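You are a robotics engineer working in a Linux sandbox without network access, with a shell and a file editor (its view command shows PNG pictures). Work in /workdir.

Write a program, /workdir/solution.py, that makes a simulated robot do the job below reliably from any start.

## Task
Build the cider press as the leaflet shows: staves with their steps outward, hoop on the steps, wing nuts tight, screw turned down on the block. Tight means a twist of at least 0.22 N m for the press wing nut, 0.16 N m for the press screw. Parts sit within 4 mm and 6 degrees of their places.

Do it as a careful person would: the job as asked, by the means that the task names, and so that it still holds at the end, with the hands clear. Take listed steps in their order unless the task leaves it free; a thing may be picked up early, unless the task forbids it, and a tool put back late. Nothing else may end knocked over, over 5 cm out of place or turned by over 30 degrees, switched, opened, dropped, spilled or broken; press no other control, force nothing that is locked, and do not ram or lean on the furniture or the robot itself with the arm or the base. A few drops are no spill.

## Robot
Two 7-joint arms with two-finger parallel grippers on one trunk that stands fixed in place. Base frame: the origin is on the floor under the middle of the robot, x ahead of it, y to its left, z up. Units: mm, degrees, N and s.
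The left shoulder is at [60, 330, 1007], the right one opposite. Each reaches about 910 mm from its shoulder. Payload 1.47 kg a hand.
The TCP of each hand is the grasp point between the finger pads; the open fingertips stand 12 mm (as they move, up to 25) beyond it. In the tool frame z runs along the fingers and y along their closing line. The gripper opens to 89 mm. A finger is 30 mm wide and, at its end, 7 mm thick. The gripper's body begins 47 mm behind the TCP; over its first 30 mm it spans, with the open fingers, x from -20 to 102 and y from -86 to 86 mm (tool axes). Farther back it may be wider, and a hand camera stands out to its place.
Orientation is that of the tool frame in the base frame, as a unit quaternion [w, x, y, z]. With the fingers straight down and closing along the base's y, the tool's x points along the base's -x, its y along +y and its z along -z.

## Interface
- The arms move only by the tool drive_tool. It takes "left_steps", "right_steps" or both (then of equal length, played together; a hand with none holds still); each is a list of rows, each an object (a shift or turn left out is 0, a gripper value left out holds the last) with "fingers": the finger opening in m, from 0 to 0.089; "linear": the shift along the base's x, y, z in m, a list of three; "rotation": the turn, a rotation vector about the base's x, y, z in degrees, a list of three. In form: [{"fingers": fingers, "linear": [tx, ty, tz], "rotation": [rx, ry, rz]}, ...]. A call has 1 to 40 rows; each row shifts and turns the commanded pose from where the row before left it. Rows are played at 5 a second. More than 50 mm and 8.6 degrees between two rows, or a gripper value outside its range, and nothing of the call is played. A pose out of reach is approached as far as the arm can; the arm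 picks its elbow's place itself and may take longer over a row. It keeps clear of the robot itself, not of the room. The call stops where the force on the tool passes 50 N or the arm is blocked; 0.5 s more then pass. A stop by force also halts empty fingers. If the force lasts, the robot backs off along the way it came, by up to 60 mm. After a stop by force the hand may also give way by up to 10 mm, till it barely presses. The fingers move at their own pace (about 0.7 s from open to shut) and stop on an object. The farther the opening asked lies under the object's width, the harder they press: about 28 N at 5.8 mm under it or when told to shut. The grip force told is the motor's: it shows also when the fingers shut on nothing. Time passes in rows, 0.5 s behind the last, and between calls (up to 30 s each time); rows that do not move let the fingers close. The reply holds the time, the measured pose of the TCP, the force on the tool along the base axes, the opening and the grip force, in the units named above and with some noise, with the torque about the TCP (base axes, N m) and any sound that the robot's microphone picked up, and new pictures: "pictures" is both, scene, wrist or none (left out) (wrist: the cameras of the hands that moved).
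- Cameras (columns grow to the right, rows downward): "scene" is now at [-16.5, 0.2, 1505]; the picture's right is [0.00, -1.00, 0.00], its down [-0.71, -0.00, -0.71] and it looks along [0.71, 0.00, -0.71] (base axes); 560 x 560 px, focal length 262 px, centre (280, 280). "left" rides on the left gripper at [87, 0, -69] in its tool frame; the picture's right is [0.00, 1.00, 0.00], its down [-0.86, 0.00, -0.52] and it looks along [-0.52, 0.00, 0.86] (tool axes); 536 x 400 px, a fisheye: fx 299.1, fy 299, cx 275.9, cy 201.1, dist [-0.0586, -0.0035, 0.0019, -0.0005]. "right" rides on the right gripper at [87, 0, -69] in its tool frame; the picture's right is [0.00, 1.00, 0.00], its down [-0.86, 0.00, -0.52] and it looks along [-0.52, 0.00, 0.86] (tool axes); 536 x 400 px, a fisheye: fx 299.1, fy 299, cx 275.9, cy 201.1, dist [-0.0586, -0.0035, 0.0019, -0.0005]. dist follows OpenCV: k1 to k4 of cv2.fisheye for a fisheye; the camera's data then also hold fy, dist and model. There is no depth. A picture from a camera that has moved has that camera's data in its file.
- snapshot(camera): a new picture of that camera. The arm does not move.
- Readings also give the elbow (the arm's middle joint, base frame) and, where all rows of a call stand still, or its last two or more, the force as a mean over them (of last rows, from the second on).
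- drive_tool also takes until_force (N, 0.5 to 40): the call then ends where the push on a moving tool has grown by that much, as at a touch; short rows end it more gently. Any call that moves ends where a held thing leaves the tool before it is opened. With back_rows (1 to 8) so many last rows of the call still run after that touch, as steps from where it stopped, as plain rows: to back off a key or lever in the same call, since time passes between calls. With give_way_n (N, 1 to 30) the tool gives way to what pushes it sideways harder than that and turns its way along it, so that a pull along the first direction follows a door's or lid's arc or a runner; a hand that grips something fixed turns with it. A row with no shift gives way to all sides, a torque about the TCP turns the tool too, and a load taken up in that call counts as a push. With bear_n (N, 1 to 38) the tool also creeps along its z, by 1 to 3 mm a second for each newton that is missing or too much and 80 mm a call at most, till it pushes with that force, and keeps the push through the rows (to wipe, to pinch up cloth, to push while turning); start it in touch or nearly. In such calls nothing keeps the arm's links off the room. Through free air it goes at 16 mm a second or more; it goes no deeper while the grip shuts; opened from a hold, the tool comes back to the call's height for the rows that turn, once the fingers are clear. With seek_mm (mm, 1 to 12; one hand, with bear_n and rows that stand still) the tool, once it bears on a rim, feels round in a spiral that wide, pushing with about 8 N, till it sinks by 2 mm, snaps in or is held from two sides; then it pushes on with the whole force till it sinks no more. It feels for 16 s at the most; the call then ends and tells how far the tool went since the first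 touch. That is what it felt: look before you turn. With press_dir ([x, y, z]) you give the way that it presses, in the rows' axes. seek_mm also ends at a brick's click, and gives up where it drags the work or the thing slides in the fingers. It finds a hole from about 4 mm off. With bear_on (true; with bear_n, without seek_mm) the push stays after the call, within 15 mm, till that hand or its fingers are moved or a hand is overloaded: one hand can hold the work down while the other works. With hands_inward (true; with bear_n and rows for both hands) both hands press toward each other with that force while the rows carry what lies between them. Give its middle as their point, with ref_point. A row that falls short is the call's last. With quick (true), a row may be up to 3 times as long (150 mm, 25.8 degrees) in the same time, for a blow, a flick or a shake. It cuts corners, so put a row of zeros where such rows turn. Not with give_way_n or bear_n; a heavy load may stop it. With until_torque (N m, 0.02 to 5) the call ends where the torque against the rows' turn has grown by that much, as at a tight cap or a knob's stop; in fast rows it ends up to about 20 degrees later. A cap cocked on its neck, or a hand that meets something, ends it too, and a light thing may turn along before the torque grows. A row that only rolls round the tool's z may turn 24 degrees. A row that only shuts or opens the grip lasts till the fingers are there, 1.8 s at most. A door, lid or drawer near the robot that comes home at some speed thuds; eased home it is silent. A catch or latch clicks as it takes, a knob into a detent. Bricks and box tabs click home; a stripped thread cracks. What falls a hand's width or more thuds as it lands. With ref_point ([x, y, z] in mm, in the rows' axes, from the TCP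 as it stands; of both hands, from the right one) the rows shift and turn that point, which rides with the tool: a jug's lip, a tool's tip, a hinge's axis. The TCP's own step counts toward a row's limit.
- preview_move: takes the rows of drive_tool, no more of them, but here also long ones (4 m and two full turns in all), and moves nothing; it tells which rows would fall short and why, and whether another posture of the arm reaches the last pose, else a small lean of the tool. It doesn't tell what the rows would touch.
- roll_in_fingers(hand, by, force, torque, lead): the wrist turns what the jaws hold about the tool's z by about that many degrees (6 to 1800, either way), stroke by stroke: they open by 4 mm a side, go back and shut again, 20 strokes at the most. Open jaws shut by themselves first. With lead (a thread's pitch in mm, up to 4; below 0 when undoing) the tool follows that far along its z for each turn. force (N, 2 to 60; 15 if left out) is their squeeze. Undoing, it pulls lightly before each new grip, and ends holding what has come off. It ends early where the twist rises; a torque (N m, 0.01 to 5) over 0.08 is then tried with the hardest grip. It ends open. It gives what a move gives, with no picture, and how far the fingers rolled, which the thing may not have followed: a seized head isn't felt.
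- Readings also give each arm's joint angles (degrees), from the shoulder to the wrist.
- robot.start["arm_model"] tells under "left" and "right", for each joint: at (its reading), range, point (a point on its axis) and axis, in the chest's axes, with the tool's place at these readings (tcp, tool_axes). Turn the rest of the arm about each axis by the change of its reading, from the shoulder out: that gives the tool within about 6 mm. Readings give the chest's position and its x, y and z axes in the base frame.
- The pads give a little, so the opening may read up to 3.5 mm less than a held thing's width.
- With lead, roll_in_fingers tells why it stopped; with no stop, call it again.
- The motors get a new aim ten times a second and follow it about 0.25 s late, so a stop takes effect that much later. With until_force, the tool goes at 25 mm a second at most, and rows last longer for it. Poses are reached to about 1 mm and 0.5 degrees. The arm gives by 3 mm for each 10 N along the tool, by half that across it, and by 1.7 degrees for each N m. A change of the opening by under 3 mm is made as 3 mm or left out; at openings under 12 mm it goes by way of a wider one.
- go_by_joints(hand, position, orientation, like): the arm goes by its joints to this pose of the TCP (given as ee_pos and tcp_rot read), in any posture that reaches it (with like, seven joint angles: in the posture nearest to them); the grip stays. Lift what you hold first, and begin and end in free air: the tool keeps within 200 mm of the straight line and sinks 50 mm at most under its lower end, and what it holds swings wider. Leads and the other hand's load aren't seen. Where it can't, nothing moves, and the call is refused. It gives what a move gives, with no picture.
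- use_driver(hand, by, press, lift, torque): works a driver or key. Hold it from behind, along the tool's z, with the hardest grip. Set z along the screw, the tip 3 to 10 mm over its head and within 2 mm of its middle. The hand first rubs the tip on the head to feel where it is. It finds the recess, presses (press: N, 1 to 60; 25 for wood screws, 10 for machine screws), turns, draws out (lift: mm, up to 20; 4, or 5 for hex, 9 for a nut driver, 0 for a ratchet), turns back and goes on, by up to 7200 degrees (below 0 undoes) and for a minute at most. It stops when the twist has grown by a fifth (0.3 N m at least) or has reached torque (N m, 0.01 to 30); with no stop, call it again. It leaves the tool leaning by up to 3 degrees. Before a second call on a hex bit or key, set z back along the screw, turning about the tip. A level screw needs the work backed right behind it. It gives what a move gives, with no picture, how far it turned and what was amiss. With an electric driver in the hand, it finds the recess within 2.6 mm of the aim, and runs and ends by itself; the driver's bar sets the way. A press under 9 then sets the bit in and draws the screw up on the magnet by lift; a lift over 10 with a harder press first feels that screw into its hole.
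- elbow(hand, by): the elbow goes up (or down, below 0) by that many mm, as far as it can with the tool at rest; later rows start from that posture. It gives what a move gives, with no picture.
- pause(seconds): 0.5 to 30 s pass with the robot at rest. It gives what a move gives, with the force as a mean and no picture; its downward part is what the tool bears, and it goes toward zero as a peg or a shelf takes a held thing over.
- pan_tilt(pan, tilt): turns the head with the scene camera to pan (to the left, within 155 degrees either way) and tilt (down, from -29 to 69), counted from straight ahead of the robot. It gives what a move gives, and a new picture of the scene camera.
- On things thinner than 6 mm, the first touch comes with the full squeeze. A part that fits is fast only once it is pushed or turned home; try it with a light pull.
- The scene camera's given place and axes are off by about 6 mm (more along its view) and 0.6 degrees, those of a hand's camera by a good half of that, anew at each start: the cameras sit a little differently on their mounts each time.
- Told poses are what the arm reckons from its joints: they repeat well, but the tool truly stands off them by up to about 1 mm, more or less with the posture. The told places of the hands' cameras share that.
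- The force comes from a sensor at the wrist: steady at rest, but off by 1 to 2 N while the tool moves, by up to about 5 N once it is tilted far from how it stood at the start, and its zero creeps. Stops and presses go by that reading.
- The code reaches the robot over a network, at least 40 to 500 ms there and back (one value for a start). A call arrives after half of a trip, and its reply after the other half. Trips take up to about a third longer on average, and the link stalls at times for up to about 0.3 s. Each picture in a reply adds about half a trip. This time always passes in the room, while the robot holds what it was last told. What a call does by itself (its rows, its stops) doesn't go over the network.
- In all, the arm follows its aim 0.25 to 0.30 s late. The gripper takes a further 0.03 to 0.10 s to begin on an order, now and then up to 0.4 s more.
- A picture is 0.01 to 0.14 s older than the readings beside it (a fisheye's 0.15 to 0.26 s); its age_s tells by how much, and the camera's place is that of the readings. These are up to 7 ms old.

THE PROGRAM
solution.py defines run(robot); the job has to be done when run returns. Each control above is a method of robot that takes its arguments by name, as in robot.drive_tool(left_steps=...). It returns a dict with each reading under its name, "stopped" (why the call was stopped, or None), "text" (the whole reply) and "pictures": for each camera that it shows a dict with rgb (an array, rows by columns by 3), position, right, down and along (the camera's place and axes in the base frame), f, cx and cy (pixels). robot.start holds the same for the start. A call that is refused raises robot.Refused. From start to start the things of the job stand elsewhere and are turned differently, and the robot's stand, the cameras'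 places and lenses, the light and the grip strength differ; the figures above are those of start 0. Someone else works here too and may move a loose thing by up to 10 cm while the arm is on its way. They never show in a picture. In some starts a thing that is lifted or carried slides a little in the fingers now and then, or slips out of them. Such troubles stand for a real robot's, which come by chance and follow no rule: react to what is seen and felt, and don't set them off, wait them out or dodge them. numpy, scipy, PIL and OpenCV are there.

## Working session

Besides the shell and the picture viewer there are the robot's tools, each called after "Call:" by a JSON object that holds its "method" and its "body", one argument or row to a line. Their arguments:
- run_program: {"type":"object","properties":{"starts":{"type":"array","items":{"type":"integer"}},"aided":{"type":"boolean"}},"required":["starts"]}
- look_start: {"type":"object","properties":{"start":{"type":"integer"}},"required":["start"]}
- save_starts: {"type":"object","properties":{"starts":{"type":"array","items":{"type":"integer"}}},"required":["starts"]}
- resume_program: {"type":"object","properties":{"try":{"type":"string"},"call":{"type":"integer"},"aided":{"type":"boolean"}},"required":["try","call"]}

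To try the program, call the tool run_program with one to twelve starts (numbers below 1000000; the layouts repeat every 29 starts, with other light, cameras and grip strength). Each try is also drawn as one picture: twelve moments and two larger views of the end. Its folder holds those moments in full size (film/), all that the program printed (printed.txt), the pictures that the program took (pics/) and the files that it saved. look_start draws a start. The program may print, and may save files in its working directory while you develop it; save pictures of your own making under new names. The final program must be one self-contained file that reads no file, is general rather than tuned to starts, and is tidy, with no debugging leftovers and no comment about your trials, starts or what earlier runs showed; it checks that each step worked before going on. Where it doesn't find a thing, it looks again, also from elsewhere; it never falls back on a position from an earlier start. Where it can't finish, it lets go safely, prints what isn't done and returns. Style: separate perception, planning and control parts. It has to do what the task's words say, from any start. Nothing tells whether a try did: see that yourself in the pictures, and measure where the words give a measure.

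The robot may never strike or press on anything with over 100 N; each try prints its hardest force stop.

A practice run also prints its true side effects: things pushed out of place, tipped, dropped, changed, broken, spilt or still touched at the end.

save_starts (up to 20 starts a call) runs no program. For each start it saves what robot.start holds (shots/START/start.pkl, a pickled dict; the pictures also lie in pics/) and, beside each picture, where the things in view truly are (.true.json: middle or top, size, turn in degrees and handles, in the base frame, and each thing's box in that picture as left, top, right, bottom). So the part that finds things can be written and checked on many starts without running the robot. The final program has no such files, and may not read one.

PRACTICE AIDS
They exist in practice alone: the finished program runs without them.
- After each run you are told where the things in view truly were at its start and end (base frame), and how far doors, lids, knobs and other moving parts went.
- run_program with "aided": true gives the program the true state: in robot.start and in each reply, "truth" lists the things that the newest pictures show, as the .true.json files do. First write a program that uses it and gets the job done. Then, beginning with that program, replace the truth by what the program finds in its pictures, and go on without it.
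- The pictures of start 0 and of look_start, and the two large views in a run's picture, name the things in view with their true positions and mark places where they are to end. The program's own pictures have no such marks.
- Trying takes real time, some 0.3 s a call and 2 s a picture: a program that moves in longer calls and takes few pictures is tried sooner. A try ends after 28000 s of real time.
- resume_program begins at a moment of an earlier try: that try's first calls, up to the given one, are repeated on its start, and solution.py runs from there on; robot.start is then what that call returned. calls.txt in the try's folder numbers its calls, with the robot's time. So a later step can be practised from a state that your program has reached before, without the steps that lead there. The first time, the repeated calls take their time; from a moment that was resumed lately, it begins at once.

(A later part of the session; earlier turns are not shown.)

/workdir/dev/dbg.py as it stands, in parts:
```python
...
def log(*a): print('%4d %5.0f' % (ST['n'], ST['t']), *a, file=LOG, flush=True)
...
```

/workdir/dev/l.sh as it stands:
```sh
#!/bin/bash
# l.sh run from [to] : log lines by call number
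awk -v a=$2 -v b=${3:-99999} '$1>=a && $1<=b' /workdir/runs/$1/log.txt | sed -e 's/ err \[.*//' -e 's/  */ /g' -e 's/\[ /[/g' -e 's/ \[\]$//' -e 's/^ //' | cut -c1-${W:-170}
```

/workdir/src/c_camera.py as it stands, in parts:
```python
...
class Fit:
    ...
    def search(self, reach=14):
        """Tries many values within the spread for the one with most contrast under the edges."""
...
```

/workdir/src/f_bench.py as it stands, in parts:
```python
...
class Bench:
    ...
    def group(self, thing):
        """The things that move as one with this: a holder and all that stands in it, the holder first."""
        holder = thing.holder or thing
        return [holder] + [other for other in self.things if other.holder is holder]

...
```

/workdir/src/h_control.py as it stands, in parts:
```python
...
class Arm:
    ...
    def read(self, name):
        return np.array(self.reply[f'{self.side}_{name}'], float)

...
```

Call:
{"method": "run_program", "body": {
  "starts": [0,1,2,3,4,5],
  "aided": true
}}

```text
start 0: the program ran to its end; ended at 782 s after 418 calls; force stops 0; side effects: none; picture: runs/019_start0/film.png
truly, at the start (base frame, mm): oak stave middle [565.0, 287.0, 806.0], turned -88.0 degrees; oak stave middle [611.0, 289.0, 806.0], turned -88.0 degrees; oak stave middle [657.0, 291.0, 806.0], turned -88.0 degrees; oak stave middle [567.0, 235.0, 806.0], turned -88.0 degrees; oak stave middle [613.0, 237.0, 806.0], turned -88.0 degrees; oak stave middle [659.0, 239.0, 806.0], turned -88.0 degrees; oak stave middle [574.0, -208.0, 806.0], turned -89.0 degrees; oak stave middle [620.0, -208.0, 806.0], turned -89.0 degrees; oak stave middle [666.0, -207.0, 806.0], turned -89.0 degrees; oak stave middle [575.0, -260.0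, 806.0], turned -89.0 degrees; oak stave middle [621.0, -260.0, 806.0], turned -89.0 degrees; oak stave middle [667.0, -259.0, 806.0], turned -89.0 degrees; basket hoop middle [781.0, 311.0, 751.0], turned -91.0 degrees; pressing block middle [862.0, -224.0, 805.0], turned -91.0 degrees; crossbeam middle [570.0, 22.0, 753.0], turned -96.0 degrees; brass collar middle [678.0, 446.0, 744.0], turned -93.0 degrees
truly, at the end (base frame, mm): oak stave middle [815.0, 10.0, 820.0], turned 90.0 degrees; oak stave middle [806.0, -25.0, 820.0], turned 60.0 degrees; oak stave middle [745.0, -60.0, 820.0], turned 0.0 degrees; oak stave middle [780.0, 71.0, 820.0], turned 150.0 degrees; oak stave middle [745.0, 79.0, 820.0], turned -180.0 degrees; oak stave middle [711.0, 70.0, 820.0], turned -150.0 degrees; oak stave middle [780.0, -50.0, 820.0], turned 30.0 degrees; oak stave middle [710.0, -50.0, 820.0], turned -30.0 degrees; oak stave middle [684.0, -25.0, 820.0], turned -60.0 degrees; oak stave middle [805.0, 45.0, 820.0], turned 120.0 degrees; oak stave middle [684.0, 45.0, 820.0], turned -120.0 degrees; oak stave middle [675.0, 10.0, 820.0], turned -90.0 degrees; basket hoop middle [742.0, 5.0, 878.0], turned -93.0 degrees; pressing block middle [862.0, -224.0, 805.0], turned -91.0 degrees; crossbeam middle [570.0, 22.0, 753.0], turned -96.0 degrees; brass collar middle [678.0, 446.0, 744.0], turned -93.0 degrees
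step 12 Trouble('the hoop is not where it was set down')

start 1: the program ran to its end; ended at 1447 s after 846 calls; force stops 0; side effects: none; picture: runs/019_start1/film.png
truly, at the start (base frame, mm): oak stave middle [551.0, 302.0, 806.0], turned -92.0 degrees; oak stave middle [597.0, 301.0, 806.0], turned -92.0 degrees; oak stave middle [643.0, 299.0, 806.0], turned -92.0 degrees; oak stave middle [549.0, 250.0, 806.0], turned -92.0 degrees; oak stave middle [595.0, 249.0, 806.0], turned -92.0 degrees; oak stave middle [641.0, 247.0, 806.0], turned -92.0 degrees; oak stave middle [599.0, -189.0, 806.0], turned -113.0 degrees; oak stave middle [642.0, -208.0, 806.0], turned -113.0 degrees; oak stave middle [684.0, -226.0, 806.0], turned -113.0 degrees; oak stave middle [579.0, -237.0, 806.0], turned -113.0 degrees; oak stave middle [621.0, -255.0, 806.0], turned -113.0 degrees; oak stave middle [663.0, -274.0, 806.0], turned -113.0 degrees; basket hoop middle [793.0, 288.0, 751.0], turned -92.0 degrees; pressing block middle [803.0, -237.0, 805.0], turned -86.0 degrees; crossbeam middle [558.0, 33.0, 753.0], turned -101.0 degrees; brass collar middle [582.0, 400.0, 744.0], turned -59.0 degrees
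truly, at the end (base frame, mm): oak stave middle [815.0, 10.0, 820.0], turned 90.0 degrees; oak stave middle [806.0, -25.0, 820.0], turned 60.0 degrees; oak stave middle [745.0, -61.0, 820.0], turned 0.0 degrees; oak stave middle [780.0, 70.0, 820.0], turned 150.0 degrees; oak stave middle [745.0, 80.0, 820.0], turned -180.0 degrees; oak stave middle [710.0, 70.0, 820.0], turned -150.0 degrees; oak stave middle [780.0, -51.0, 820.0], turned 31.0 degrees; oak stave middle [710.0, -50.0, 820.0], turned -30.0 degrees; oak stave middle [684.0, -26.0, 820.0], turned -60.0 degrees; oak stave middle [806.0, 45.0, 820.0], turned 120.0 degrees; oak stave middle [684.0, 44.0, 820.0], turned -120.0 degrees; oak stave middle [675.0, 9.0, 820.0], turned -90.0 degrees; basket hoop middle [745.0, 10.0, 866.0], turned -88.0 degrees; pressing block middle [746.0, 10.0, 845.0], turned -70.0 degrees; crossbeam middle [745.0, 9.0, 943.0], turned -90.0 degrees; brass collar middle [745.0, 131.0, 960.0], turned -102.0 degrees
end

start 2: the program ran to its end; ended at 153 s after 68 calls; force stops 0; side effects: none; picture: runs/019_start2/film.png
truly, at the start (base frame, mm): oak stave middle [546.0, 299.0, 806.0], turned -95.0 degrees; oak stave middle [592.0, 295.0, 806.0], turned -95.0 degrees; oak stave middle [638.0, 291.0, 806.0], turned -95.0 degrees; oak stave middle [541.0, 247.0, 806.0], turned -95.0 degrees; oak stave middle [587.0, 243.0, 806.0], turned -95.0 degrees; oak stave middle [633.0, 239.0, 806.0], turned -95.0 degrees; oak stave middle [593.0, -214.0, 806.0], turned -96.0 degrees; oak stave middle [639.0, -219.0, 806.0], turned -96.0 degrees; oak stave middle [685.0, -223.0, 806.0], turned -96.0 degrees; oak stave middle [588.0, -266.0, 806.0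], turned -96.0 degrees; oak stave middle [634.0, -270.0, 806.0], turned -96.0 degrees; oak stave middle [680.0, -275.0, 806.0], turned -96.0 degrees; basket hoop middle [760.0, 316.0, 751.0], turned -93.0 degrees; pressing block middle [806.0, -237.0, 805.0], turned -90.0 degrees; crossbeam middle [577.0, -10.0, 753.0], turned -98.0 degrees; brass collar middle [576.0, 405.0, 744.0], turned -73.0 degrees
truly, at the end (base frame, mm): oak stave middle [815.0, 10.0, 820.0], turned 90.0 degrees; oak stave middle [592.0, 295.0, 806.0], turned -95.0 degrees; oak stave middle [638.0, 291.0, 806.0], turned -95.0 degrees; oak stave middle [541.0, 248.0, 806.0], turned -95.0 degrees; oak stave middle [587.0, 243.0, 806.0], turned -95.0 degrees; oak stave middle [633.0, 239.0, 806.0], turned -95.0 degrees; oak stave middle [593.0, -214.0, 806.0], turned -96.0 degrees; oak stave middle [639.0, -219.0, 806.0], turned -96.0 degrees; oak stave middle [685.0, -223.0, 806.0], turned -96.0 degrees; oak stave middle [588.0, -266.0, 806.0], turned -96.0 degrees; oak stave middle [634.0, -270.0, 806.0], turned -96.0 degrees; oak stave middle [680.0, -275.0, 806.0], turned -96.0 degrees; basket hoop middle [760.0, 316.0, 751.0], turned -93.0 degrees; pressing block middle [806.0, -237.0, 805.0], turned -90.0 degrees; crossbeam middle [577.0, -10.0, 753.0], turned -98.0 degrees; brass collar middle [576.0, 405.0, 744.0], turned -73.0 degrees
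step 1 Dropped('the stave slipped out of the fingers')

start 3: the program ran to its end; ended at 755 s after 392 calls; force stops 0; side effects: none; picture: runs/019_start3/film.png
truly, at the start (base frame, mm): oak stave middle [578.0, 295.0, 806.0], turned -91.0 degrees; oak stave middle [624.0, 294.0, 806.0], turned -91.0 degrees; oak stave middle [670.0, 294.0, 806.0], turned -91.0 degrees; oak stave middle [577.0, 243.0, 806.0], turned -91.0 degrees; oak stave middle [623.0, 242.0, 806.0], turned -91.0 degrees; oak stave middle [669.0, 242.0, 806.0], turned -91.0 degrees; oak stave middle [599.0, -211.0, 806.0], turned -95.0 degrees; oak stave middle [645.0, -215.0, 806.0], turned -95.0 degrees; oak stave middle [691.0, -219.0, 806.0], turned -95.0 degrees; oak stave middle [595.0, -263.0, 806.0], turned -95.0 degrees; oak stave middle [641.0, -267.0, 806.0], turned -95.0 degrees; oak stave middle [686.0, -271.0, 806.0], turned -95.0 degrees; basket hoop middle [846.0, 342.0, 751.0], turned -91.0 degrees; pressing block middle [805.0, -254.0, 805.0], turned -79.0 degrees; crossbeam middle [592.0, 39.0, 753.0], turned -93.0 degrees; brass collar middle [576.0, 379.0, 744.0], turned -87.0 degrees
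truly, at the end (base frame, mm): oak stave middle [815.0, 9.0, 820.0], turned 90.0 degrees; oak stave middle [780.0, 70.0, 820.0], turned 150.0 degrees; oak stave middle [806.0, -25.0, 820.0], turned 60.0 degrees; oak stave middle [805.0, 45.0, 820.0], turned 120.0 degrees; oak stave middle [745.0, 79.0, 820.0], turned 180.0 degrees; oak stave middle [710.0, 70.0, 820.0], turned -150.0 degrees; oak stave middle [780.0, -51.0, 820.0], turned 30.0 degrees; oak stave middle [745.0, -60.0, 820.0], turned 0.0 degrees; oak stave middle [684.0, -25.0, 820.0], turned -60.0 degrees; oak stave middle [685.0, 44.0, 820.0], turned -120.0 degrees; oak stave middle [710.0, -51.0, 820.0], turned -29.0 degrees; oak stave middle [675.0, 10.0, 820.0], turned -90.0 degrees; basket hoop middle [912.0, 279.0, 751.0], turned -93.0 degrees; pressing block middle [805.0, -254.0, 805.0], turned -79.0 degrees; crossbeam middle [592.0, 39.0, 753.0], turned -93.0 degrees; brass collar middle [576.0, 379.0, 744.0], turned -87.0 degrees
step 12 Trouble('the hoop is no longer where it was')

start 4: the program ran to its end; ended at 441 s after 229 calls; force stops 0; side effects: none; picture: runs/019_start4/film.png
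truly, at the start (base frame, mm): oak stave middle [575.0, 274.0, 806.0], turned -85.0 degrees; oak stave middle [621.0, 279.0, 806.0], turned -85.0 degrees; oak stave middle [667.0, 283.0, 806.0], turned -85.0 degrees; oak stave middle [580.0, 223.0, 806.0], turned -85.0 degrees; oak stave middle [626.0, 227.0, 806.0], turned -85.0 degrees; oak stave middle [671.0, 231.0, 806.0], turned -85.0 degrees; oak stave middle [590.0, -198.0, 806.0], turned -94.0 degrees; oak stave middle [636.0, -201.0, 806.0], turned -94.0 degrees; oak stave middle [682.0, -204.0, 806.0], turned -94.0 degrees; oak stave middle [587.0, -250.0, 806.0], turned -94.0 degrees; oak stave middle [633.0, -253.0, 806.0], turned -94.0 degrees; oak stave middle [679.0, -256.0, 806.0], turned -94.0 degrees; basket hoop middle [795.0, 297.0, 751.0], turned -90.0 degrees; pressing block middle [819.0, -245.0, 805.0], turned -90.0 degrees; crossbeam middle [569.0, 20.0, 753.0], turned -77.0 degrees; brass collar middle [669.0, 440.0, 744.0], turned -57.0 degrees
truly, at the end (base frame, mm): oak stave middle [815.0, 9.0, 820.0], turned 90.0 degrees; oak stave middle [619.0, 324.0, 779.0], turned 95.0 degrees; oak stave middle [667.0, 283.0, 806.0], turned -85.0 degrees; oak stave middle [780.0, 70.0, 820.0], turned 150.0 degrees; oak stave middle [745.0, 79.0, 820.0], turned 180.0 degrees; oak stave middle [671.0, 231.0, 806.0], turned -85.0 degrees; oak stave middle [685.0, 44.0, 820.0], turned -120.0 degrees; oak stave middle [636.0, -201.0, 806.0], turned -94.0 degrees; oak stave middle [682.0, -204.0, 806.0], turned -94.0 degrees; oak stave middle [805.0, 45.0, 820.0], turned 120.0 degrees; oak stave middle [710.0, 70.0, 820.0], turned -150.0 degrees; oak stave middle [679.0, -256.0, 806.0], turned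 -94.0 degrees; basket hoop middle [795.0, 297.0, 751.0], turned -90.0 degrees; pressing block middle [819.0, -245.0, 805.0], turned -90.0 degrees; crossbeam middle [569.0, 20.0, 753.0], turned -77.0 degrees; brass collar middle [669.0, 440.0, 744.0], turned -57.0 degrees
step 6 Dropped('the stave slipped out of the fingers')

start 5: the program ran to its end; ended at 837 s after 372 calls; force stops 0; side effects: none; picture: runs/019_start5/film.png
truly, at the start (base frame, mm): oak stave middle [546.0, 287.0, 806.0], turned -82.0 degrees; oak stave middle [592.0, 293.0, 806.0], turned -82.0 degrees; oak stave middle [637.0, 300.0, 806.0], turned -82.0 degrees; oak stave middle [554.0, 235.0, 806.0], turned -82.0 degrees; oak stave middle [599.0, 242.0, 806.0], turned -82.0 degrees; oak stave middle [645.0, 249.0, 806.0], turned -82.0 degrees; oak stave middle [572.0, -191.0, 806.0], turned -112.0 degrees; oak stave middle [615.0, -208.0, 806.0], turned -112.0 degrees; oak stave middle [658.0, -226.0, 806.0], turned -112.0 degrees; oak stave middle [553.0, -239.0, 806.0], turned -112.0 degrees; oak stave middle [595.0, -256.0, 806.0], turned -112.0 degrees; oak stave middle [638.0, -274.0, 806.0], turned -112.0 degrees; basket hoop middle [853.0, 333.0, 751.0], turned -70.0 degrees; pressing block middle [775.0, -220.0, 805.0], turned -86.0 degrees; crossbeam middle [562.0, 21.0, 753.0], turned -93.0 degrees; brass collar middle [681.0, 438.0, 744.0], turned -108.0 degrees
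truly, at the end (base frame, mm): oak stave middle [780.0, 70.0, 820.0], turned 150.0 degrees; oak stave middle [806.0, -25.0, 820.0], turned 60.0 degrees; oak stave middle [745.0, -60.0, 820.0], turned 0.0 degrees; oak stave middle [745.0, 80.0, 820.0], turned -180.0 degrees; oak stave middle [710.0, 70.0, 820.0], turned -150.0 degrees; oak stave middle [714.0, 258.0, 758.0], turned -68.0 degrees; oak stave middle [806.0, 45.0, 820.0], turned 120.0 degrees; oak stave middle [780.0, -51.0, 820.0], turned 30.0 degrees; oak stave middle [658.0, -226.0, 806.0], turned -112.0 degrees; oak stave middle [815.0, 10.0, 820.0], turned 90.0 degrees; oak stave middle [684.0, 45.0, 820.0], turned -120.0 degrees; oak stave middle [638.0, -274.0, 806.0], turned -112.0 degrees; basket hoop middle [853.0, 333.0, 751.0], turned -70.0 degrees; pressing block middle [775.0, -220.0, 805.0], turned -86.0 degrees; crossbeam middle [562.0, 21.0, 753.0], turned -93.0 degrees; brass collar middle [681.0, 438.0, 744.0], turned -108.0 degrees
step 9 Dropped('the stave slipped out of the fingers')
```

```bash
cd /workdir
grep -n "== step" runs/019_start1/log.txt | awk '{printf "%s:%s(%s) ", $6,$2,$NF}'; echo; N=$(grep "== step 12" runs/019_start1/log.txt | awk '{print $1}'); W=130 dev/l.sh 019_start1 $N | grep -v "twist ->" | head -130; ls runs/019_start1/film
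```

```text
0:32(112) 1:56(144) 2:90(180) 3:116(205) 4:138(227) 5:160(249) 6:188(274) 7:216(303) 8:240(328) 9:276(363) 10:302(386) 11:324(413) 12:347(439) 13:372(484) 14:398(512) 15:424(540) 16:447(561) 17:473(585) 18:592(669) 19:719(779) 
347 642 see STAVE 1 d [0.4 0.3 -0.9 0.5 0.2 -0.1] s0.94 a0.84 n72
347 642 set_down -> [1.1 0.5]
347 642 == step 12 HOOP real 439
351 662 take hoop left [792.4 287.5 740.1] to [744.6 9.6 856.1] h-42>-40 tilt40 w5 drop18 st495/518
355 668 see HOOP 1 d [-0.2 -0.3 0.7 -0. 0.1 0.2] s0.83 a0.82 n727
357 671 > l [734.1 238.7 777.4] F [1.2, -1.0, 0.8] M [0.2, 0.17, 0.0] w 24.0
359 674 take -> w 4.1 q [29. 44. -31. 97. 88. 39. -102.] F [1.1 -1. -0.4]
365 687 see HOOP 1 d [0. -1.6 -0. 1.1 -0. 1. ] s0.24 a0.73 n779
365 687 see HOOP 1 d [-1.9 -0.6 -4.9 1.8 0.8 0.8] s0.84 a0.72 n770
365 687 see HOOP 1 d [-1.9 -0.7 -4.8 0.5 0.7 2.4] s0.81 a0.69 n769
365 687 check_load -> est-true [2.1 -3.1 -1.5] tilt 0.2/2
365 687 see PRESS 1 d [-0.6 -0.4 -0.1 -0. -0. 0. ] s0.92 a0.74 n468
369 693 > l [687.8 -41.1 910. ] F [0.9, -0.7, -0.4] M [0.09, 0.22, 0.0] w 4.1
369 693 enter -> True h17.1
369 693 lower -> h17.1
372 697 see HOOP 1 d [-0.2 0. -0.1 -0.1 0.1 1.8] s0.88 a0.76 n539
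372 697 set_down -> [0.2 1.8]
372 697 == step 13 BLOCK real 484
376 702 take block right [802.5 -237. 740.1] to [744.5 9.6 780.1] h15>30 tilt30 w36 drop0 st556/601
380 708 see BLOCK 1 d [-0.1 0. -1. 0. -0.1 -0. ] s0.89 a0.94 n366
382 711 > r [796.3 -238. 869.9] F [0.4, 1.3, 0.3] M [-0.13, 0.02, -0.09] w 60.0
384 715 take -> w 35.5 q [-13. 42. 25. 84. -22. 28. 3.] F [0.4 1.2 -2.4]
390 728 see BLOCK 1 d [0. 0. 0. -0. 0. -0.] s0.61 a0.88 n344
390 728 see BLOCK 1 d [0.9 -0. -0. -0. 0.3 0. ] s0.71 a0.88 n349
390 728 see BLOCK 1 d [0.9 -0. -0. -0. 0.3 0. ] s0.71 a0.87 n349
390 728 check_load -> est-true [-1.4 -0.5 -1. ] tilt 0.2/0
390 728 see PRESS 1 d [0. -0.2 0.1 0. -0. 0. ] s0.88 a0.56 n309
394 734 > r [739.8 6.2 1000.2] F [0.7, 1.4, -2.0] M [-0.14, 0.07, -0.06] w 35.5
394 734 enter -> True h89.0
395 739 > r [740. 6.7 911. ] F [0.3, 1.1, -1.7] M [-0.11, 0.02, -0.06] w 35.5
395 739 lower -> h-0.2
398 743 see BLOCK 1 d [0.7 0.5 -1.7 0.1 0.1 0. ] s0.72 a0.87 n363
398 743 set_down -> [1.9 0.2]
398 743 == step 14 BEAM real 512
402 751 take crossbeam left [557.6 32.6 740.2] to [744.6 9.6 930.1] h-101>-90 tilt52 w36 drop6 st476/640
406 758 see BEAM 1 d [-0.3 0.4 -0.1 -0. 0. 0. ] s0.98 a0.63 n542
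408 762 > l [556.9 31.1 767.8] F [1.9, -0.9, 0.6] M [0.22, 0.16, -0.2] w 49.9
410 765 take -> w 36.0 q [46. 44. -38. 104. 86. 78. -138.] F [2. -0.8 -3.2]
416 776 see BEAM 1 d [-0. 0. -0. 0.1 -0. 0.1] s0.79 a0.59 n689
416 776 see BEAM 1 d [-0.4 0. 0.2 0.1 0. 0.1] s0.79 a0.60 n687
416 776 see BEAM 1 d [-0.4 -0. 0.2 0.2 0. 0.2] s0.79 a0.63 n687
416 776 check_load -> est-true [-0.7 0.2 0.1] tilt 0.4/0
416 776 see PRESS 1 d [-0.2 -0.4 -0. -0. -0. -0. ] s1.00 a0.81 n100
420 782 > l [744.4 7.5 1000.3] F [2.2, -1.0, -2.9] M [0.29, 0.17, -0.15] w 36.0
420 782 enter -> True h41.5
421 784 > l [744.7 7.2 965.2] F [2.2, -0.8, -3.6] M [0.17, 0.21, -0.23] w 36.0
421 784 lower -> h6.4
424 789 see BEAM 1 d [-0.3 0.2 0.2 0.1 0.2 -0.3] s0.99 a0.64 n496
424 789 set_down -> [0.4 0.3]
424 789 == step 15 COLLAR real 540
425 789 take collar left [582.3 399.9 740.1] to [744.6 131.6 956.2] h30>-15 tilt20 w26 drop0 st376/598
429 799 see COLLAR 1 d [0.3 -0.4 -0.1 0. -0. -0. ] s0.88 a0.89 n115
431 802 > l [580.3 398.4 770.2] F [-0.5, 0.5, -0.5] M [-0.08, -0.15, -0.07] w 41.5
433 806 take -> w 25.9 q [66. 53. -72. 126. 76. 37. -24.] F [-0.6 0.6 -0.6]
439 815 see COLLAR 1 d [-0. -0.1 -0. 0. 0. 0. ] s0.82 a0.77 n136
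439 815 see COLLAR 1 d [-0.3 -0.1 -0.1 0.1 0.2 0. ] s0.89 a0.76 n136
439 815 see COLLAR 1 d [-0.4 -0.1 -0.1 0.3 0.1 0.1] s0.89 a0.76 n137
439 815 check_load -> est-true [-0.6 -0.2 0.5] tilt 0.1/0
439 815 see PRESS 1 d [0.3 -0.8 -0.1 -0. 0. -0. ] s0.94 a0.63 n221
443 821 > l [742.1 131.3 1001.6] F [-0.1, 0.5, 0.3] M [0.0, 0.04, -0.02] w 25.9
443 821 enter -> True h15.1
444 823 > l [742.3 131.9 986.7] F [0.2, 0.0, 2.8] M [-0.02, 0.01, 0.0] w 25.9
444 823 lower -> h0.2
447 827 see COLLAR 1 d [-0.2 -0.1 -0.3 -0.1 -0.2 -0. ] s0.92 a0.89 n85
447 827 set_down -> [0.4 0.3]
447 827 == step 16 COLLAR real 561
451 834 take collar right [555.6 -346.2 740.1] to [744.5 -112.4 956.1] h-60>15 tilt20 w26 drop0 st381/603
455 840 see COLLAR 1 d [1.1 -0. -0.1 -0. -0. 0. ] s0.84 a0.91 n116
457 843 > r [555.5 -344.7 769.8] F [-0.6, 0.7, 0.7] M [-0.02, -0.1, 0.0] w 42.0
459 846 take -> w 24.0 q [-41. 24. 45. 127. -59. 41. 108.] F [-0.2 1.4 0. ]
465 856 see COLLAR 1 d [-0. 0. -0. -0. -0. -0.] s0.33 a0.81 n119
465 856 see COLLAR 1 d [-0.1 0. -0.6 -0.1 0.2 -0. ] s0.67 a0.79 n120
465 856 see COLLAR 1 d [-0.1 0. -0.6 -0.4 0.3 -0.1] s0.67 a0.79 n119
465 856 check_load ->
465 856 see PRESS 1 d [0.6 -0. 0.1 -0. -0. 0. ] s0.91 a0.66 n234
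469 862 > r [743.6 -112.7 1001.6] F [0.8, 1.5, -0.5] M [-0.16, 0.07, -0.08] w 24.0
469 862 enter -> True h15.4
470 863 > r [743.6 -113. 985.6] F [0.6, 1.6, 1.2] M [-0.11, 0.04, -0.07] w 24.0
470 863 lower -> h-0.6
473 868 see COLLAR 1 d [0.4 0. 0.1 0.1 -0.4 -0. ] s0.85 a0.89 n87
473 868 set_down -> [0.4 0.4]
473 868 == step 17 NUT real 585
477 876 take wing nut left [667.1 409.6 740.1] to [744.6 131.6 973.2] h80>-0 tilt20 w4 drop0 st515/600
481 882 see NUT 1 d [0.4 -0.2 -0.3 -0. -0. -0.4] s0.76 a0.57 n133
483 885 > l [665.2 400.3 778.6] F [-0.8, 1.0, -0.5] M [-0.13, -0.17, -0.09] w 25.7
485 888 take -> w 4.1 q [27. 41. -33. 98. 2. 42. 79.] F [-0.9 1. -0.9]
491 898 see NUT 1 d [-0. 0.1 -0. 0. 0. 0. ] s0.46 a0.63 n60
491 898 see NUT 1 d [2.1 0.1 1.5 -0.1 1.3 0.1] s0.58 a0.58 n68
491 898 see NUT 1 d [-1.5 0.4 5.7 -0.1 6. -0.7] s0.63 a0.57 n58
491 898 check_load ->
491 898 see PRESS 1 d [0.5 -0.3 0.7 -0. 0. -0. ] s0.90 a0.64 n220
495 904 > l [736. 131.4 1011.8] F [0.5, 0.0, 0.3] M [-0.03, 0.01, -0.02] w 4.1 ['stopped in r: the force on the tool changed by as
495 904 enter -> True h-0.8
495 904 lower -> h-0.8
498 909 see NUT 1 d [-0.6 0. -0.8 0.3 -0.3 0.4] s0.78 a0.66 n124
498 909 set_down -> [1. 0.4]
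564 1020 > l [738.6 134.5 1002.3] F [0.2, 0.5, 0.8] M [-0.06, 0.02, -0.03] w 13.2 ['stopped in r: the torque grew by the amount as
588 1046 > l [738.1 132.9 1002.3] F [-0.1, 0.1, 0.1] M [-0.01, -0.04, 0.0] w 12.5 ['stopped in r: the held thing left the tool; th
592 1051 see NUT 1 d [-0.6 0.4 -0.7 0.1 -0.1 18.6] s0.77 a0.44 n126
592 1051 screw_home -> 0.4659947967722092
592 1051 == step 18 NUT real 669
596 1055 take wing nut right [625.8 -384.4 740.1] to [744.5 -112.4 973.1] h-72>15 tilt20 w4 drop0 st463/601
600 1062 see NUT 1 d [1.3 0.1 -0.3 -0. -0. -0.1] s0.68 a0.59 n140
602 1065 > r [625.4 -376.3 779.5] F [-0.2, 2.1, 1.2] M [-0.12, -0.04, -0.02] w 25.9
604 1068 take -> w 4.1 q [-28. 33. 33. 108. -50. 50. 107.] F [0. 1.7 0.2]
610 1079 see NUT 1 d [-0. -0. -0. -0. 0. -0.] s0.55 a0.69 n52
610 1079 see NUT 1 d [4.3 0. 4.8 -0. 1.4 -0. ] s0.41 a0.49 n77
610 1079 see NUT 1 d [0.4 0.1 19.7 -0.3 5.2 0.1] s0.24 a0.36 n99
610 1079 check_load ->
610 1079 see PRESS 1 d [0.8 0.2 0.2 0. 0. 0. ] s0.96 a0.62 n231
614 1084 > r [737.9 -114.5 1020.3] F [0.3, 1.6, 0.3] M [-0.17, 0.11, -0.07] w 4.1 ['stopped in r): the force on the tool changed b
616 1088 > r [737.3 -114.3 1011.8] F [0.5, 2.3, 0.2] M [-0.25, 0.05, -0.1] w 4.1 ['stopped in r): the force on the tool changed by
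616 1088 enter -> True h-0.8
616 1088 lower -> h-0.8
619 1092 see NUT 1 d [-0.9 -0.1 -0.5 0.6 0.4 0.2] s0.78 a0.72 n129
619 1092 set_down -> [1. 0.7]
685 1204 > r [737.9 -114. 1000.9] F [0.9, 1.0, 0.0] M [-0.19, 0.05, -0.02] w 10.1 ['stopped in rd): the torque grew by the amount 
693 1213 > r [738.6 -114.4 1002.5] F [0.8, 1.5, -0.3] M [-0.18, 0.04, -0.03] w 13.9 ['stopped in r): the held thing left the tool;
696 1217 > r [738.6 -114.4 1001.2] F [0.3, 1.6, -0.5] M [-0.17, -0.04, -0.06] w 12.7 ['stopped in r): the held thing left the tool
708 1231 > r [738.8 -114. 1000.9] F [1.4, 2.0, -0.2] M [-0.31, -0.03, 0.32] w 15.1 ['stopped in r): the held thing left the tool; 
710 1233 > r [739. -114. 1001.3] F [2.0, 1.9, 0.2] M [-0.31, 0.08, 0.34] w 15.1 ['stopped in r): the held thing left the tool; the
712 1236 > r [739. -114. 1001.3] F [0.3, 1.6, -0.4] M [-0.2, 0.0, 0.1] w 15.6 ['stopped in r): the held thing left the tool; the c
715 1239 > r [738.6 -113.4 1000.8] F [0.7, 1.8, 0.2] M [-0.2, 0.05, -0.06] w 12.7 ['stopped in r): the held thing left the tool; t
719 1244 see NUT 1 d [0.7 0.6 -0. -0. -0.1 18.3] s0.67 a0.53 n141
719 1244 screw_home -> 0.5402160996493921
719 1244 == step 19 SCREW real 779
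720 1244 take screw right [704. -396.2 749.2] to [744.6 9.6 924.6] h-70>30 tilt33 w22 drop0 st527/606
723 1250 see ? 1 d [1.5 0.6 -0.4 0.2 -0.1 -0. ] s0.89 a0.87 n227
723 1250 see SCREW 1 d [-0. -0. 0.1 0. 0. 0. ] s0.86 a0.86 n121
725 1253 > r [702.7 -388.1 855.9] F [-0.5, 1.7, 0.0] M [-0.15, -0.12, -0.01] w 45.6
00_0s.png
01_38s.png
02_116s.png
03_174s.png
04_246s.png
05_345s.png
06_527s.png
07_727s.png
08_897s.png
09_1048s.png
10_1288s.png
11_1447s.png
```

View /workdir/runs/019_start1/film.png

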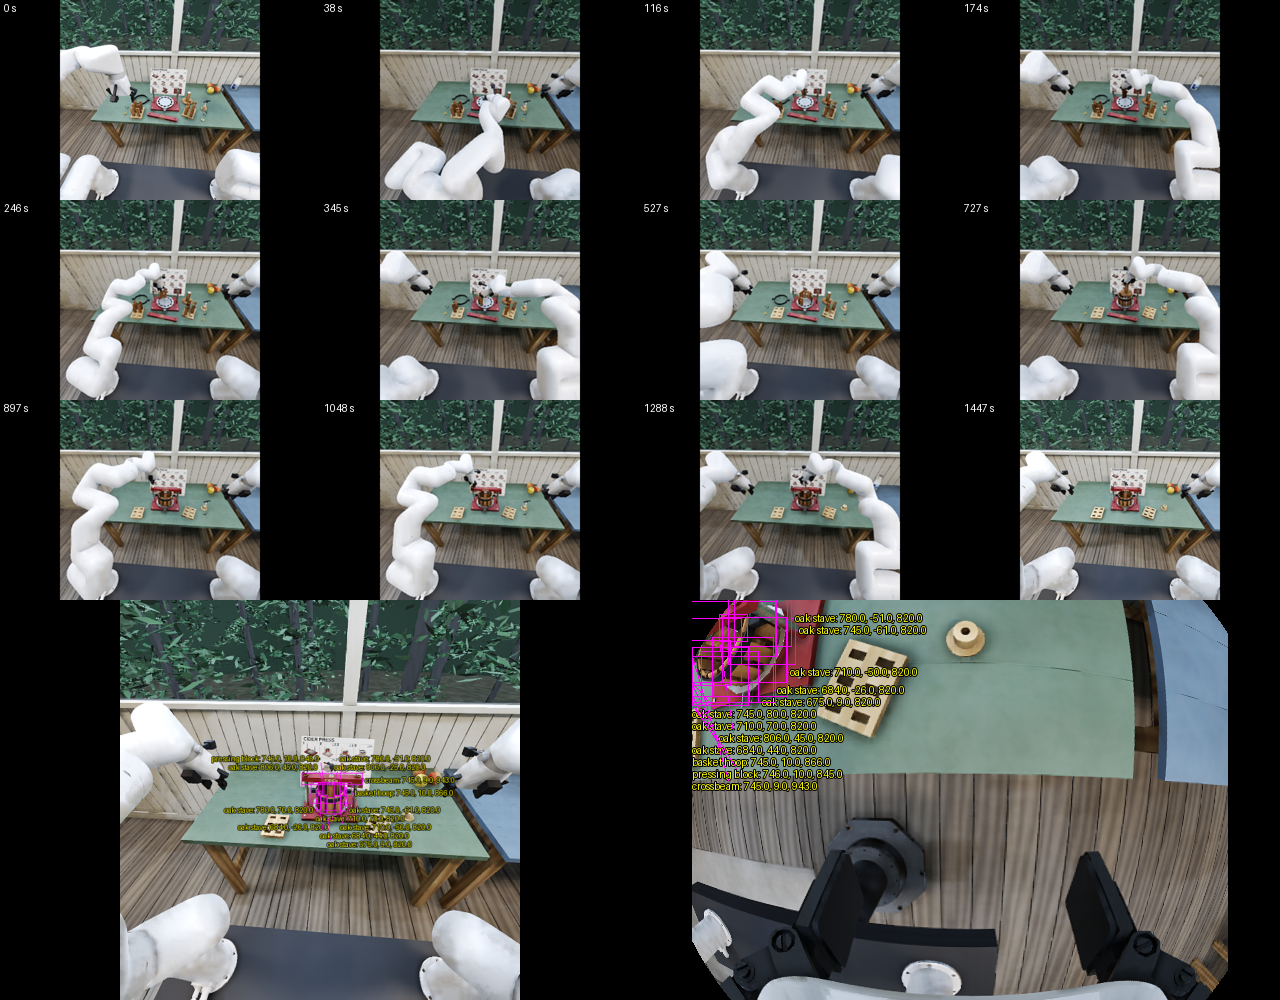

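```bash
cd /workdir && W=125 dev/l.sh 019_start1 726 | grep -v "twist -> -0.0\|twist -> 0.0[0-2]"| tail -42; for s in 2 4 5; do echo S$s; W=200 dev/l.sh 019_start$s 1 | tail -9 | grep -v real; done; echo S0;  W=130 dev/l.sh 019_start0 1 | tail -24
```

```text
727 1257 take -> w 22.1 q [-16. 34. 26. 89. -54. 62. 103.] F [-0.1 1.6 -1.1]
733 1272 see SCREW 1 d [-0. -0.1 -0. -0.1 0. -0. ] s0.57 a0.93 n149
733 1272 see SCREW 1 d [1.8 0.1 -0. -0.2 1.2 0. ] s0.71 a0.94 n150
733 1272 see SCREW 1 d [1.8 0.7 -0. -0.5 1.1 -0.2] s0.69 a0.93 n151
733 1272 check_load ->
733 1272 see PRESS 1 d [0.2 0.3 0.6 -0. 0. 0. ] s0.90 a0.67 n232
737 1278 > r [737.4 5.6 1053.9] F [0.6, 1.7, -1.4] M [-0.16, 0.03, -0.08] w 22.1
737 1278 enter -> True h21.5
738 1279 > r [738. 4.9 1031.1] F [1.9, 0.9, -0.6] M [-0.13, 0.13, -0.03] w 22.1
738 1279 lower -> h-1.3
741 1284 see SCREW 1 d [-0.3 -0.4 -0.6 0.3 0.1 0.3] s0.74 a0.92 n120
741 1284 set_down -> [0.9 0.3]
819 1417 > r [738.6 6.4 1018.6] F [0.8, 1.4, 0.4] M [-0.12, 0.07, -0.03] w 28.8 ['stopped in r): the torque grew by the amoun
832 1429 twist -> 0.064
836 1434 > r [739.1 6.3 1020. ] F [0.8, 1.7, 0.2] M [-0.12, 0.06, 0.06] w 30.5 ['stopped in r): the held thing left the tool;
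836 1434 twist -> 0.053
837 1436 > r [739. 6.3 1019.9] F [1.0, 0.6, 0.4] M [-0.11, 0.07, 0.34] w 31.7 ['stopped in r): the held thing left the tool; 
838 1436 twist -> 0.562
839 1438 > r [739. 6.4 1020.4] F [0.5, 1.6, 0.1] M [-0.15, 0.02, -0.09] w 28.8 ['stopped in r): the held thing left the tool;
843 1443 see SCREW 1 d [-0.1 -0.4 1.6 0.2 0.1 -5.8] s0.29 a0.54 n136
843 1443 see SCREW 1 d [0. 0.3 4.4 0.5 0.1 29.5] s0.74 a0.89 n138
843 1443 screw_home -> 0.6376965597058661
846 1447 real 886
S2
60 137 set_down -> [1.5 0.4]
61 137 take stave left [540.1 247.2 745.2] to [804.9 44.8 759.9] h-5>-150 tilt-40 w28 drop14 st607/638
64 147 see ? 1 d [-0.4 0.5 -0.1 -0. 0.2 0.1] s0.75 a0.90 n422
64 147 see STAVE 1 d [0.1 0. -0. 0. 0. 0.7] s0.80 a0.90 n81
66 150 > l [550.2 246.6 881.4] F [0.6, 0.7, 0.4] M [-0.07, 0.05, 0.07] w 42.5
68 153 > l [550.7 246.5 903.9] F [0.5, 1.0, 0.6] M [-0.11, 0.01, 0.1] w 0.0 ['stopped in r: the held thing left the tool; the commanded p']
68 153 !! take Dropped('the stave slipped out of the fingers')
S4
218 421 see STAVE 1 d [-1.2 0.9 -1.3 -0.1 -0. 0.1] s0.91 a0.93 n94
218 421 set_down -> [2.1 0.1]
219 421 take stave left [623.8 360.9 738.8] to [805.1 -24.4 760.2] h0>-30 tilt40 w28 drop14 st338/602
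223 429 see STAVE 1 d [0.4 0.4 -0.3 -0. 0.2 -0.1] s0.86 a0.71 n91
225 432 > l [615.6 361.1 875.2] F [0.5, -0.2, 0.0] M [0.04, 0.09, 0.01] w 42.0
227 435 take -> w 28.1 q [-73. 21. 63. 130. -82. 7. 62.] F [0.5 -0.1 -0.5]
229 441 > l [610.9 191.4 942.4] F [0.4, -0.6, -0.2] M [0.06, 0.08, 0.01] w 0.0 ['stopped in r: the held thing left the tool; the commanded p']
229 441 !! set_down Dropped('the stave slipped out of the fingers')
S5
363 814 take stave left [644.1 249.3 746.2] to [709.8 -50.8 760.6] h-82>-30 tilt35 w8 drop0 st497/543
366 825 see ? 1 d [0. -0. 0.6 0. -0. 0. ] s0.93 a0.79 n217
366 825 see STAVE 1 d [0. 0. -0. 0. -0. 0.4] s0.77 a0.99 n72
368 829 > l [645.7 261.5 873. ] F [0.5, 0.1, 0.1] M [0.0, 0.06, -0.01] w 20.0
370 833 take -> w 8.0 q [18. 28. -28. 98. 53. 68. -115.] F [0.3 0.1 -0.2]
372 837 > l [635. 174.2 946.1] F [0.4, -0.3, 0.0] M [0.03, 0.05, 0.0] w 0.0 ['stopped in r: the held thing left the tool; the commanded p']
372 837 !! set_down Dropped('the stave slipped out of the fingers')
S0
389 718 > r [678. 4.9 898.3] F [-0.8, -0.1, -0.5] M [0.06, -0.13, -0.03] w 8.1
389 718 enter -> True h10.0
390 719 > r [678.1 4.6 888.6] F [-1.1, -0.1, 2.7] M [0.09, -0.14, -0.03] w 8.1
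390 719 lower -> h0.4
393 724 see STAVE 1 d [0.1 0.1 -0.7 0.3 -0.2 -0.7] s0.87 a0.84 n78
393 724 set_down -> [0.8 0.7]
393 724 == step 12 HOOP real 456
397 742 take hoop left [780. 311.1 740.1] to [744.3 10.3 856.1] h39>40 tilt40 w5 drop18 st483/562
401 748 see HOOP 1 d [0.7 -0.9 0.3 0. 0.1 -0.2] s0.59 a0.88 n716
401 748 see HOOP 1 d [0.7 -0.9 0.3 0. 0.1 -0.2] s0.59 a0.88 n716
403 752 > l [725.5 361.9 777. ] F [-0.3, -0.2, 0.0] M [0.02, -0.04, 0.01] w 23.9
405 754 take -> w 3.9 q [-22. 42. 29. 100. -87. 39. 105.] F [-0.9 -0.2 -1.3]
411 771 see HOOP 1 d [0. 2.2 -0. -0.9 0. -0.3] s0.27 a0.75 n759
411 771 see HOOP 1 d [-2.2 0.5 -5.2 -1.6 0. -0.9] s0.78 a0.75 n717
411 771 see HOOP 1 d [-2.2 0.6 -5.1 -3.5 -0. 1.3] s0.83 a0.79 n716
411 771 check_load -> est-true [3.3 2.2 -1.9] tilt 0.1/2
411 771 see PRESS 1 d [0.3 -1.5 -0.5 0. 0. -0. ] s0.89 a0.69 n391
415 777 > l [688.1 59.6 910.2] F [-0.5, -0.2, 1.1] M [0.07, -0.08, -0.02] w 3.9
415 777 enter -> True h18.6
415 777 lower -> h18.6
418 782 see HOOP 1 d [-2.7 2.8 -2. 1.9 1. 1.1] s0.27 a0.37 n380
418 782 see HOOP 1 d [-3. 1.1 -8.2 -2.9 0.3 -2.2] s0.28 a0.45 n298
418 782 !! set_down Trouble('the hoop is not where it was set down')
418 782 real 504
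```

```bash
cd /workdir && for s in 0 1 3 4 5; do echo S$s; python3 - $s <<'E'
import sys,re
L=open(f'/workdir/runs/019_start{sys.argv[1]}/log.txt').read().split('\n')
out=[];cur=None
for i,l in enumerate(L):
    l=re.sub(r' +',' ',l).replace('[ ','[')
    if ' take ' in l and '->' not in l:
        if cur: print(cur)
        m=re.search(r'take (\w+).*?(left|right).*\] (h.*) st',l); cur=m.group(1)[:3]+' '+m.group(2)[0]+' '+m.group(3); n=0
    if cur and 'check_load ->' in l:
        t=re.sub(r' +',' ',L[i-3]); w=re.sub(r' +',' ',L[i-2])
        cur+=' | '+re.search(r's\d\.\d\d',t).group(0)+'/'+re.search(r's\d\.\d\d',w).group(0)+' '+l.split('->')[1].replace('est-true','').replace('tilt','')
    if cur and '> ' in l and ' F ' in l: n+=1
    if cur and 'enter ->' in l: cur+=f' tries{n-1} '+l.split('->')[1].split()[0][0]
print(cur)
E
done
```

```text
S0
sta l h2>-180 tilt-35 w28 drop0 | s0.69/s0.80   [1.5 1.4 1.3]  0.7/1 tries3 T
sta r h181>30 tilt35 w28 drop14 | s0.28/s0.82   [0. 1.5 -0.8]  0.1/1 tries6 T
sta l h92>-30 tilt15 w8 drop4 | s0.62/s0.57   [-1.2 0.5 -0.4]  0.2/0 tries2 T
sta l h92>0 tilt35 w8 drop0 | s0.42/s0.52   [-0.6 -1.1 -0.7]  0.2/0 tries2 T
sta l h92>30 tilt35 w8 drop0 | s0.42/s0.54   [-0.8 -1.5 -0.5]  0.3/1 tries2 T
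sta r h91>60 tilt35 w8 drop0 | s0.37/s0.38   [-0.9 0.2 -0.9]  0.1/0 tries2 T
sta l h-178>-30 tilt30 w28 drop14 | s0.24/s0.62   [-2.2 0.7 -0.8]  0.2/0 tries8 F | s0.28/s0.72   [-1.4 0.4 -0.6]  0.2/1 tries9 T
sta r h-89>30 tilt17 w8 drop14 | s0.44/s0.69   [1.5 0.5 -1.6]  0.2/0 tries5 T
sta l h-88>0 tilt35 w8 drop0 | s0.15/s0.42   [-2.5 0.1 0.2]  0.4/1 tries8 T
sta r h-89>-30 tilt35 w8 drop0 | s0.26/s0.55   [2.1 -1.9 -1.1]  0.0/0 tries2 T
sta l h-89>-60 tilt45 w8 drop0 | s0.19/s0.44   [-1.6 3. -0.3]  0.3/0 tries6 T
sta r h91>90 tilt17 w8 drop0 | s0.51/s0.64   [-1. -0.1 -0.4]  0.3/0 tries5 T
hoo l h39>40 tilt40 w5 drop18 | s0.27/s0.78   [3.3 2.2 -1.9]  0.1/2 tries2 T
S1
sta l h-2>-180 tilt-40 w28 drop0 | s0.69/s0.93   [0.5 1.4 -0.9]  0.6/1 tries2 T
sta r h156>30 tilt35 w28 drop14 | s0.34/s0.80   [-2.1 -0.5 -0.5]  0.5/0 tries6 T
sta l h88>-30 tilt15 w8 drop4 | s0.45/s0.66   [0.2 -0.9 -1.1]  0.4/1 tries2 T
sta l h88>-0 tilt35 w8 drop0 | s0.28/s0.73   [0.6 -0.5 -0. ]  0.2/0 tries2 T
sta l h88>30 tilt35 w8 drop0 | s0.31/s0.61   [0.6 -0.6 -0.7]  0.2/0 tries2 T
sta r h67>60 tilt35 w8 drop0 | s0.34/s0.53   [-1.1 -1.8 -0.9]  0.3/0 tries3 T
sta l h-182>-30 tilt30 w28 drop14 | s0.42/s0.83   [-0.5 -1.6 0.3]  0.1/1 tries3 T
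sta r h-114>30 tilt17 w8 drop14 | s0.43/s0.59   [0.4 -0. -0.7]  0.4/1 tries2 T
sta l h-92>-0 tilt35 w8 drop0 | s0.35/s0.68   [-0.8 -0.8 1.1]  0.2/1 tries7 T
sta r h-113>-30 tilt20 w8 drop0 | s0.52/s0.63   [0.9 -0. -0.6]  0.3/0 tries2 T
sta r h-24>30 tilt17 w28 drop14 | s0.33/s0.61   [0.8 -0.1 0.3]  0.3/0 tries2 T
sta r h67>90 tilt20 w8 drop2 | s0.57/s0.66   [-0.2 -1.6 0.4]  0.5/1 tries2 T
hoo l h-42>-40 tilt40 w5 drop18 | s0.24/s0.84   [2.1 -3.1 -1.5]  0.2/2 tries2 T
blo r h15>30 tilt30 w36 drop0 | s0.61/s0.71   [-1.4 -0.5 -1. ]  0.2/0 tries2 T
cro l h-101>-90 tilt52 w36 drop6 | s0.79/s0.79   [-0.7 0.2 0.1]  0.4/0 tries2 T
col l h30>-15 tilt20 w26 drop0 | s0.82/s0.89   [-0.6 -0.2 0.5]  0.1/0 tries2 T
col r h-60>15 tilt20 w26 drop0 | s0.33/s0.67  tries2 T
win l h80>-0 tilt20 w4 drop0 | s0.46/s0.58  tries2 T
win r h-72>15 tilt20 w4 drop0 | s0.55/s0.41  tries3 T
scr r h-70>30 tilt33 w22 drop0 | s0.57/s0.71  tries2 T
S3
sta l h-1>-180 tilt-35 w28 drop0 | s0.55/s0.83   [0.8 -1.3 0.6]  0.0/1 tries6 T
sta l h89>-90 tilt17 w8 drop0 | s0.60/s0.75   [0.8 0.2 -0.7]  0.2/0
sta r h-1>30 tilt40 w28 drop14 | s0.61/s0.88   [0.1 -0.8 3.1]  0.2/0 tries2 T
sta l h89>-30 tilt15 w8 drop4 | s0.44/s0.68   [0.3 1.3 6.6]  0.2/2 tries6 T
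sta l h89>-0 tilt35 w8 drop0 | s0.55/s0.48   [-0.5 0.1 -0.8]  0.1/0 tries2 T
sta l h89>30 tilt35 w8 drop0 | s0.25/s0.43   [-1.6 -0.8 -0.3]  0.3/1 tries3 T
sta r h85>60 tilt35 w8 drop0 | s0.35/s0.64   [1.4 1.5 -1.2]  0.2/0 tries2 T
sta l h89>-60 tilt17 w8 drop0 | s0.64/s0.77   [1. -0.3 0.8]  0.4/1
sta l h30>-30 tilt40 w28 drop14 | s0.35/s0.89   [-0.3 -0. -1. ]  0.5/0 tries3 T
sta r h-95>30 tilt17 w8 drop14 | s0.41/s0.59   [0.2 -1.4 1.7]  0.1/1 tries3 T
sta r h-95>-0 tilt35 w8 drop0 | s0.37/s0.76   [-1.1 -0.7 -1.3]  0.1/1 tries2 T
sta r h-95>-30 tilt35 w8 drop0 | s0.16/s0.61   [-2.6 0.9 -1.4]  0.3/0 tries2 T
sta r h-5>30 tilt17 w28 drop14 | s0.53/s0.60   [0.6 0. -0.8]  0.1/0 tries2 T
sta r h85>90 tilt20 w8 drop2 | s0.42/s0.62   [0.8 2.4 0.4]  0.1/0 tries3 T
hoo l h39>40 tilt40 w5 drop18
S4
sta l h5>-180 tilt-35 w28 drop0 | s0.57/s0.74   [-2. 0.1 -2.1]  0.2/0 tries3 T
sta r h176>30 tilt35 w28 drop14 | s0.11/s0.84   [-2.5 -0.8 -0.8]  0.1/0 tries7 T
sta l h95>-30 tilt15 w8 drop4 | s0.39/s0.64   [-0.1 -2.1 -0.8]  0.2/0 tries2 T
sta l h95>0 tilt35 w8 drop0 | s0.49/s0.67   [-0.8 -0.7 -1.6]  0.3/1 tries2 T
sta r h86>30 tilt35 w8 drop0 | s0.51/s0.55   [-1.4 -0.8 -0.9]  0.1/0 tries3 T
sta r h86>60 tilt35 w8 drop0 | s0.43/s0.78   [-0.6 -1.3 -0.5]  0.4/0 tries3 T
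sta l h95>-90 tilt17 w8 drop0 | s0.47/s0.84   [-1.5 -2.9 -1.4]  0.0/0
sta l h0>-30 tilt40 w28 drop14
S5
sta r h158>0 tilt40 w28 drop0 | s0.30/s0.82   [-1.9 0.4 -0.5]  0.3/0 tries8 T
sta r h158>30 tilt35 w28 drop14 | s0.14/s0.85   [-3.1 -2.1 -0.2]  0.3/0 tries8 T
sta l h98>-30 tilt15 w8 drop4 | s0.52/s0.62   [0.9 -0.3 -1.2]  0.2/1 tries2 T
sta l h98>0 tilt35 w8 drop0 | s0.34/s0.40   [0.6 0. -0.7]  0.3/1 tries2 T
sta l h99>30 tilt35 w8 drop0 | s0.45/s0.50   [0.2 0.4 -0.3]  0.3/0 tries2 T
sta r h68>60 tilt35 w8 drop0 | s0.46/s0.82   [-0.3 -1.2 -0.7]  0.4/1 tries2 T
sta l h-172>-30 tilt35 w28 drop14 | s0.32/s0.86   [0.2 -1. 1.3]  0.2/1 tries4 T
sta r h-112>30 tilt17 w8 drop14 | s0.67/s0.68   [0.2 -1.4 -0.5]  0.3/0 tries2 T
sta l h-81>0 tilt35 w8 drop0 | s0.40/s0.78   [1.2 -0.1 10.1]  0.4/1 tries8 F | s0.31/s0.67   [2.4 -0. 10.2]  0.3/1 tries33 T
sta l h-82>-30 tilt35 w8 drop0Traceback (most recent call last):
  File "<stdin>", line 8, in <module>
AttributeError: 'NoneType' object has no attribute 'group'
```

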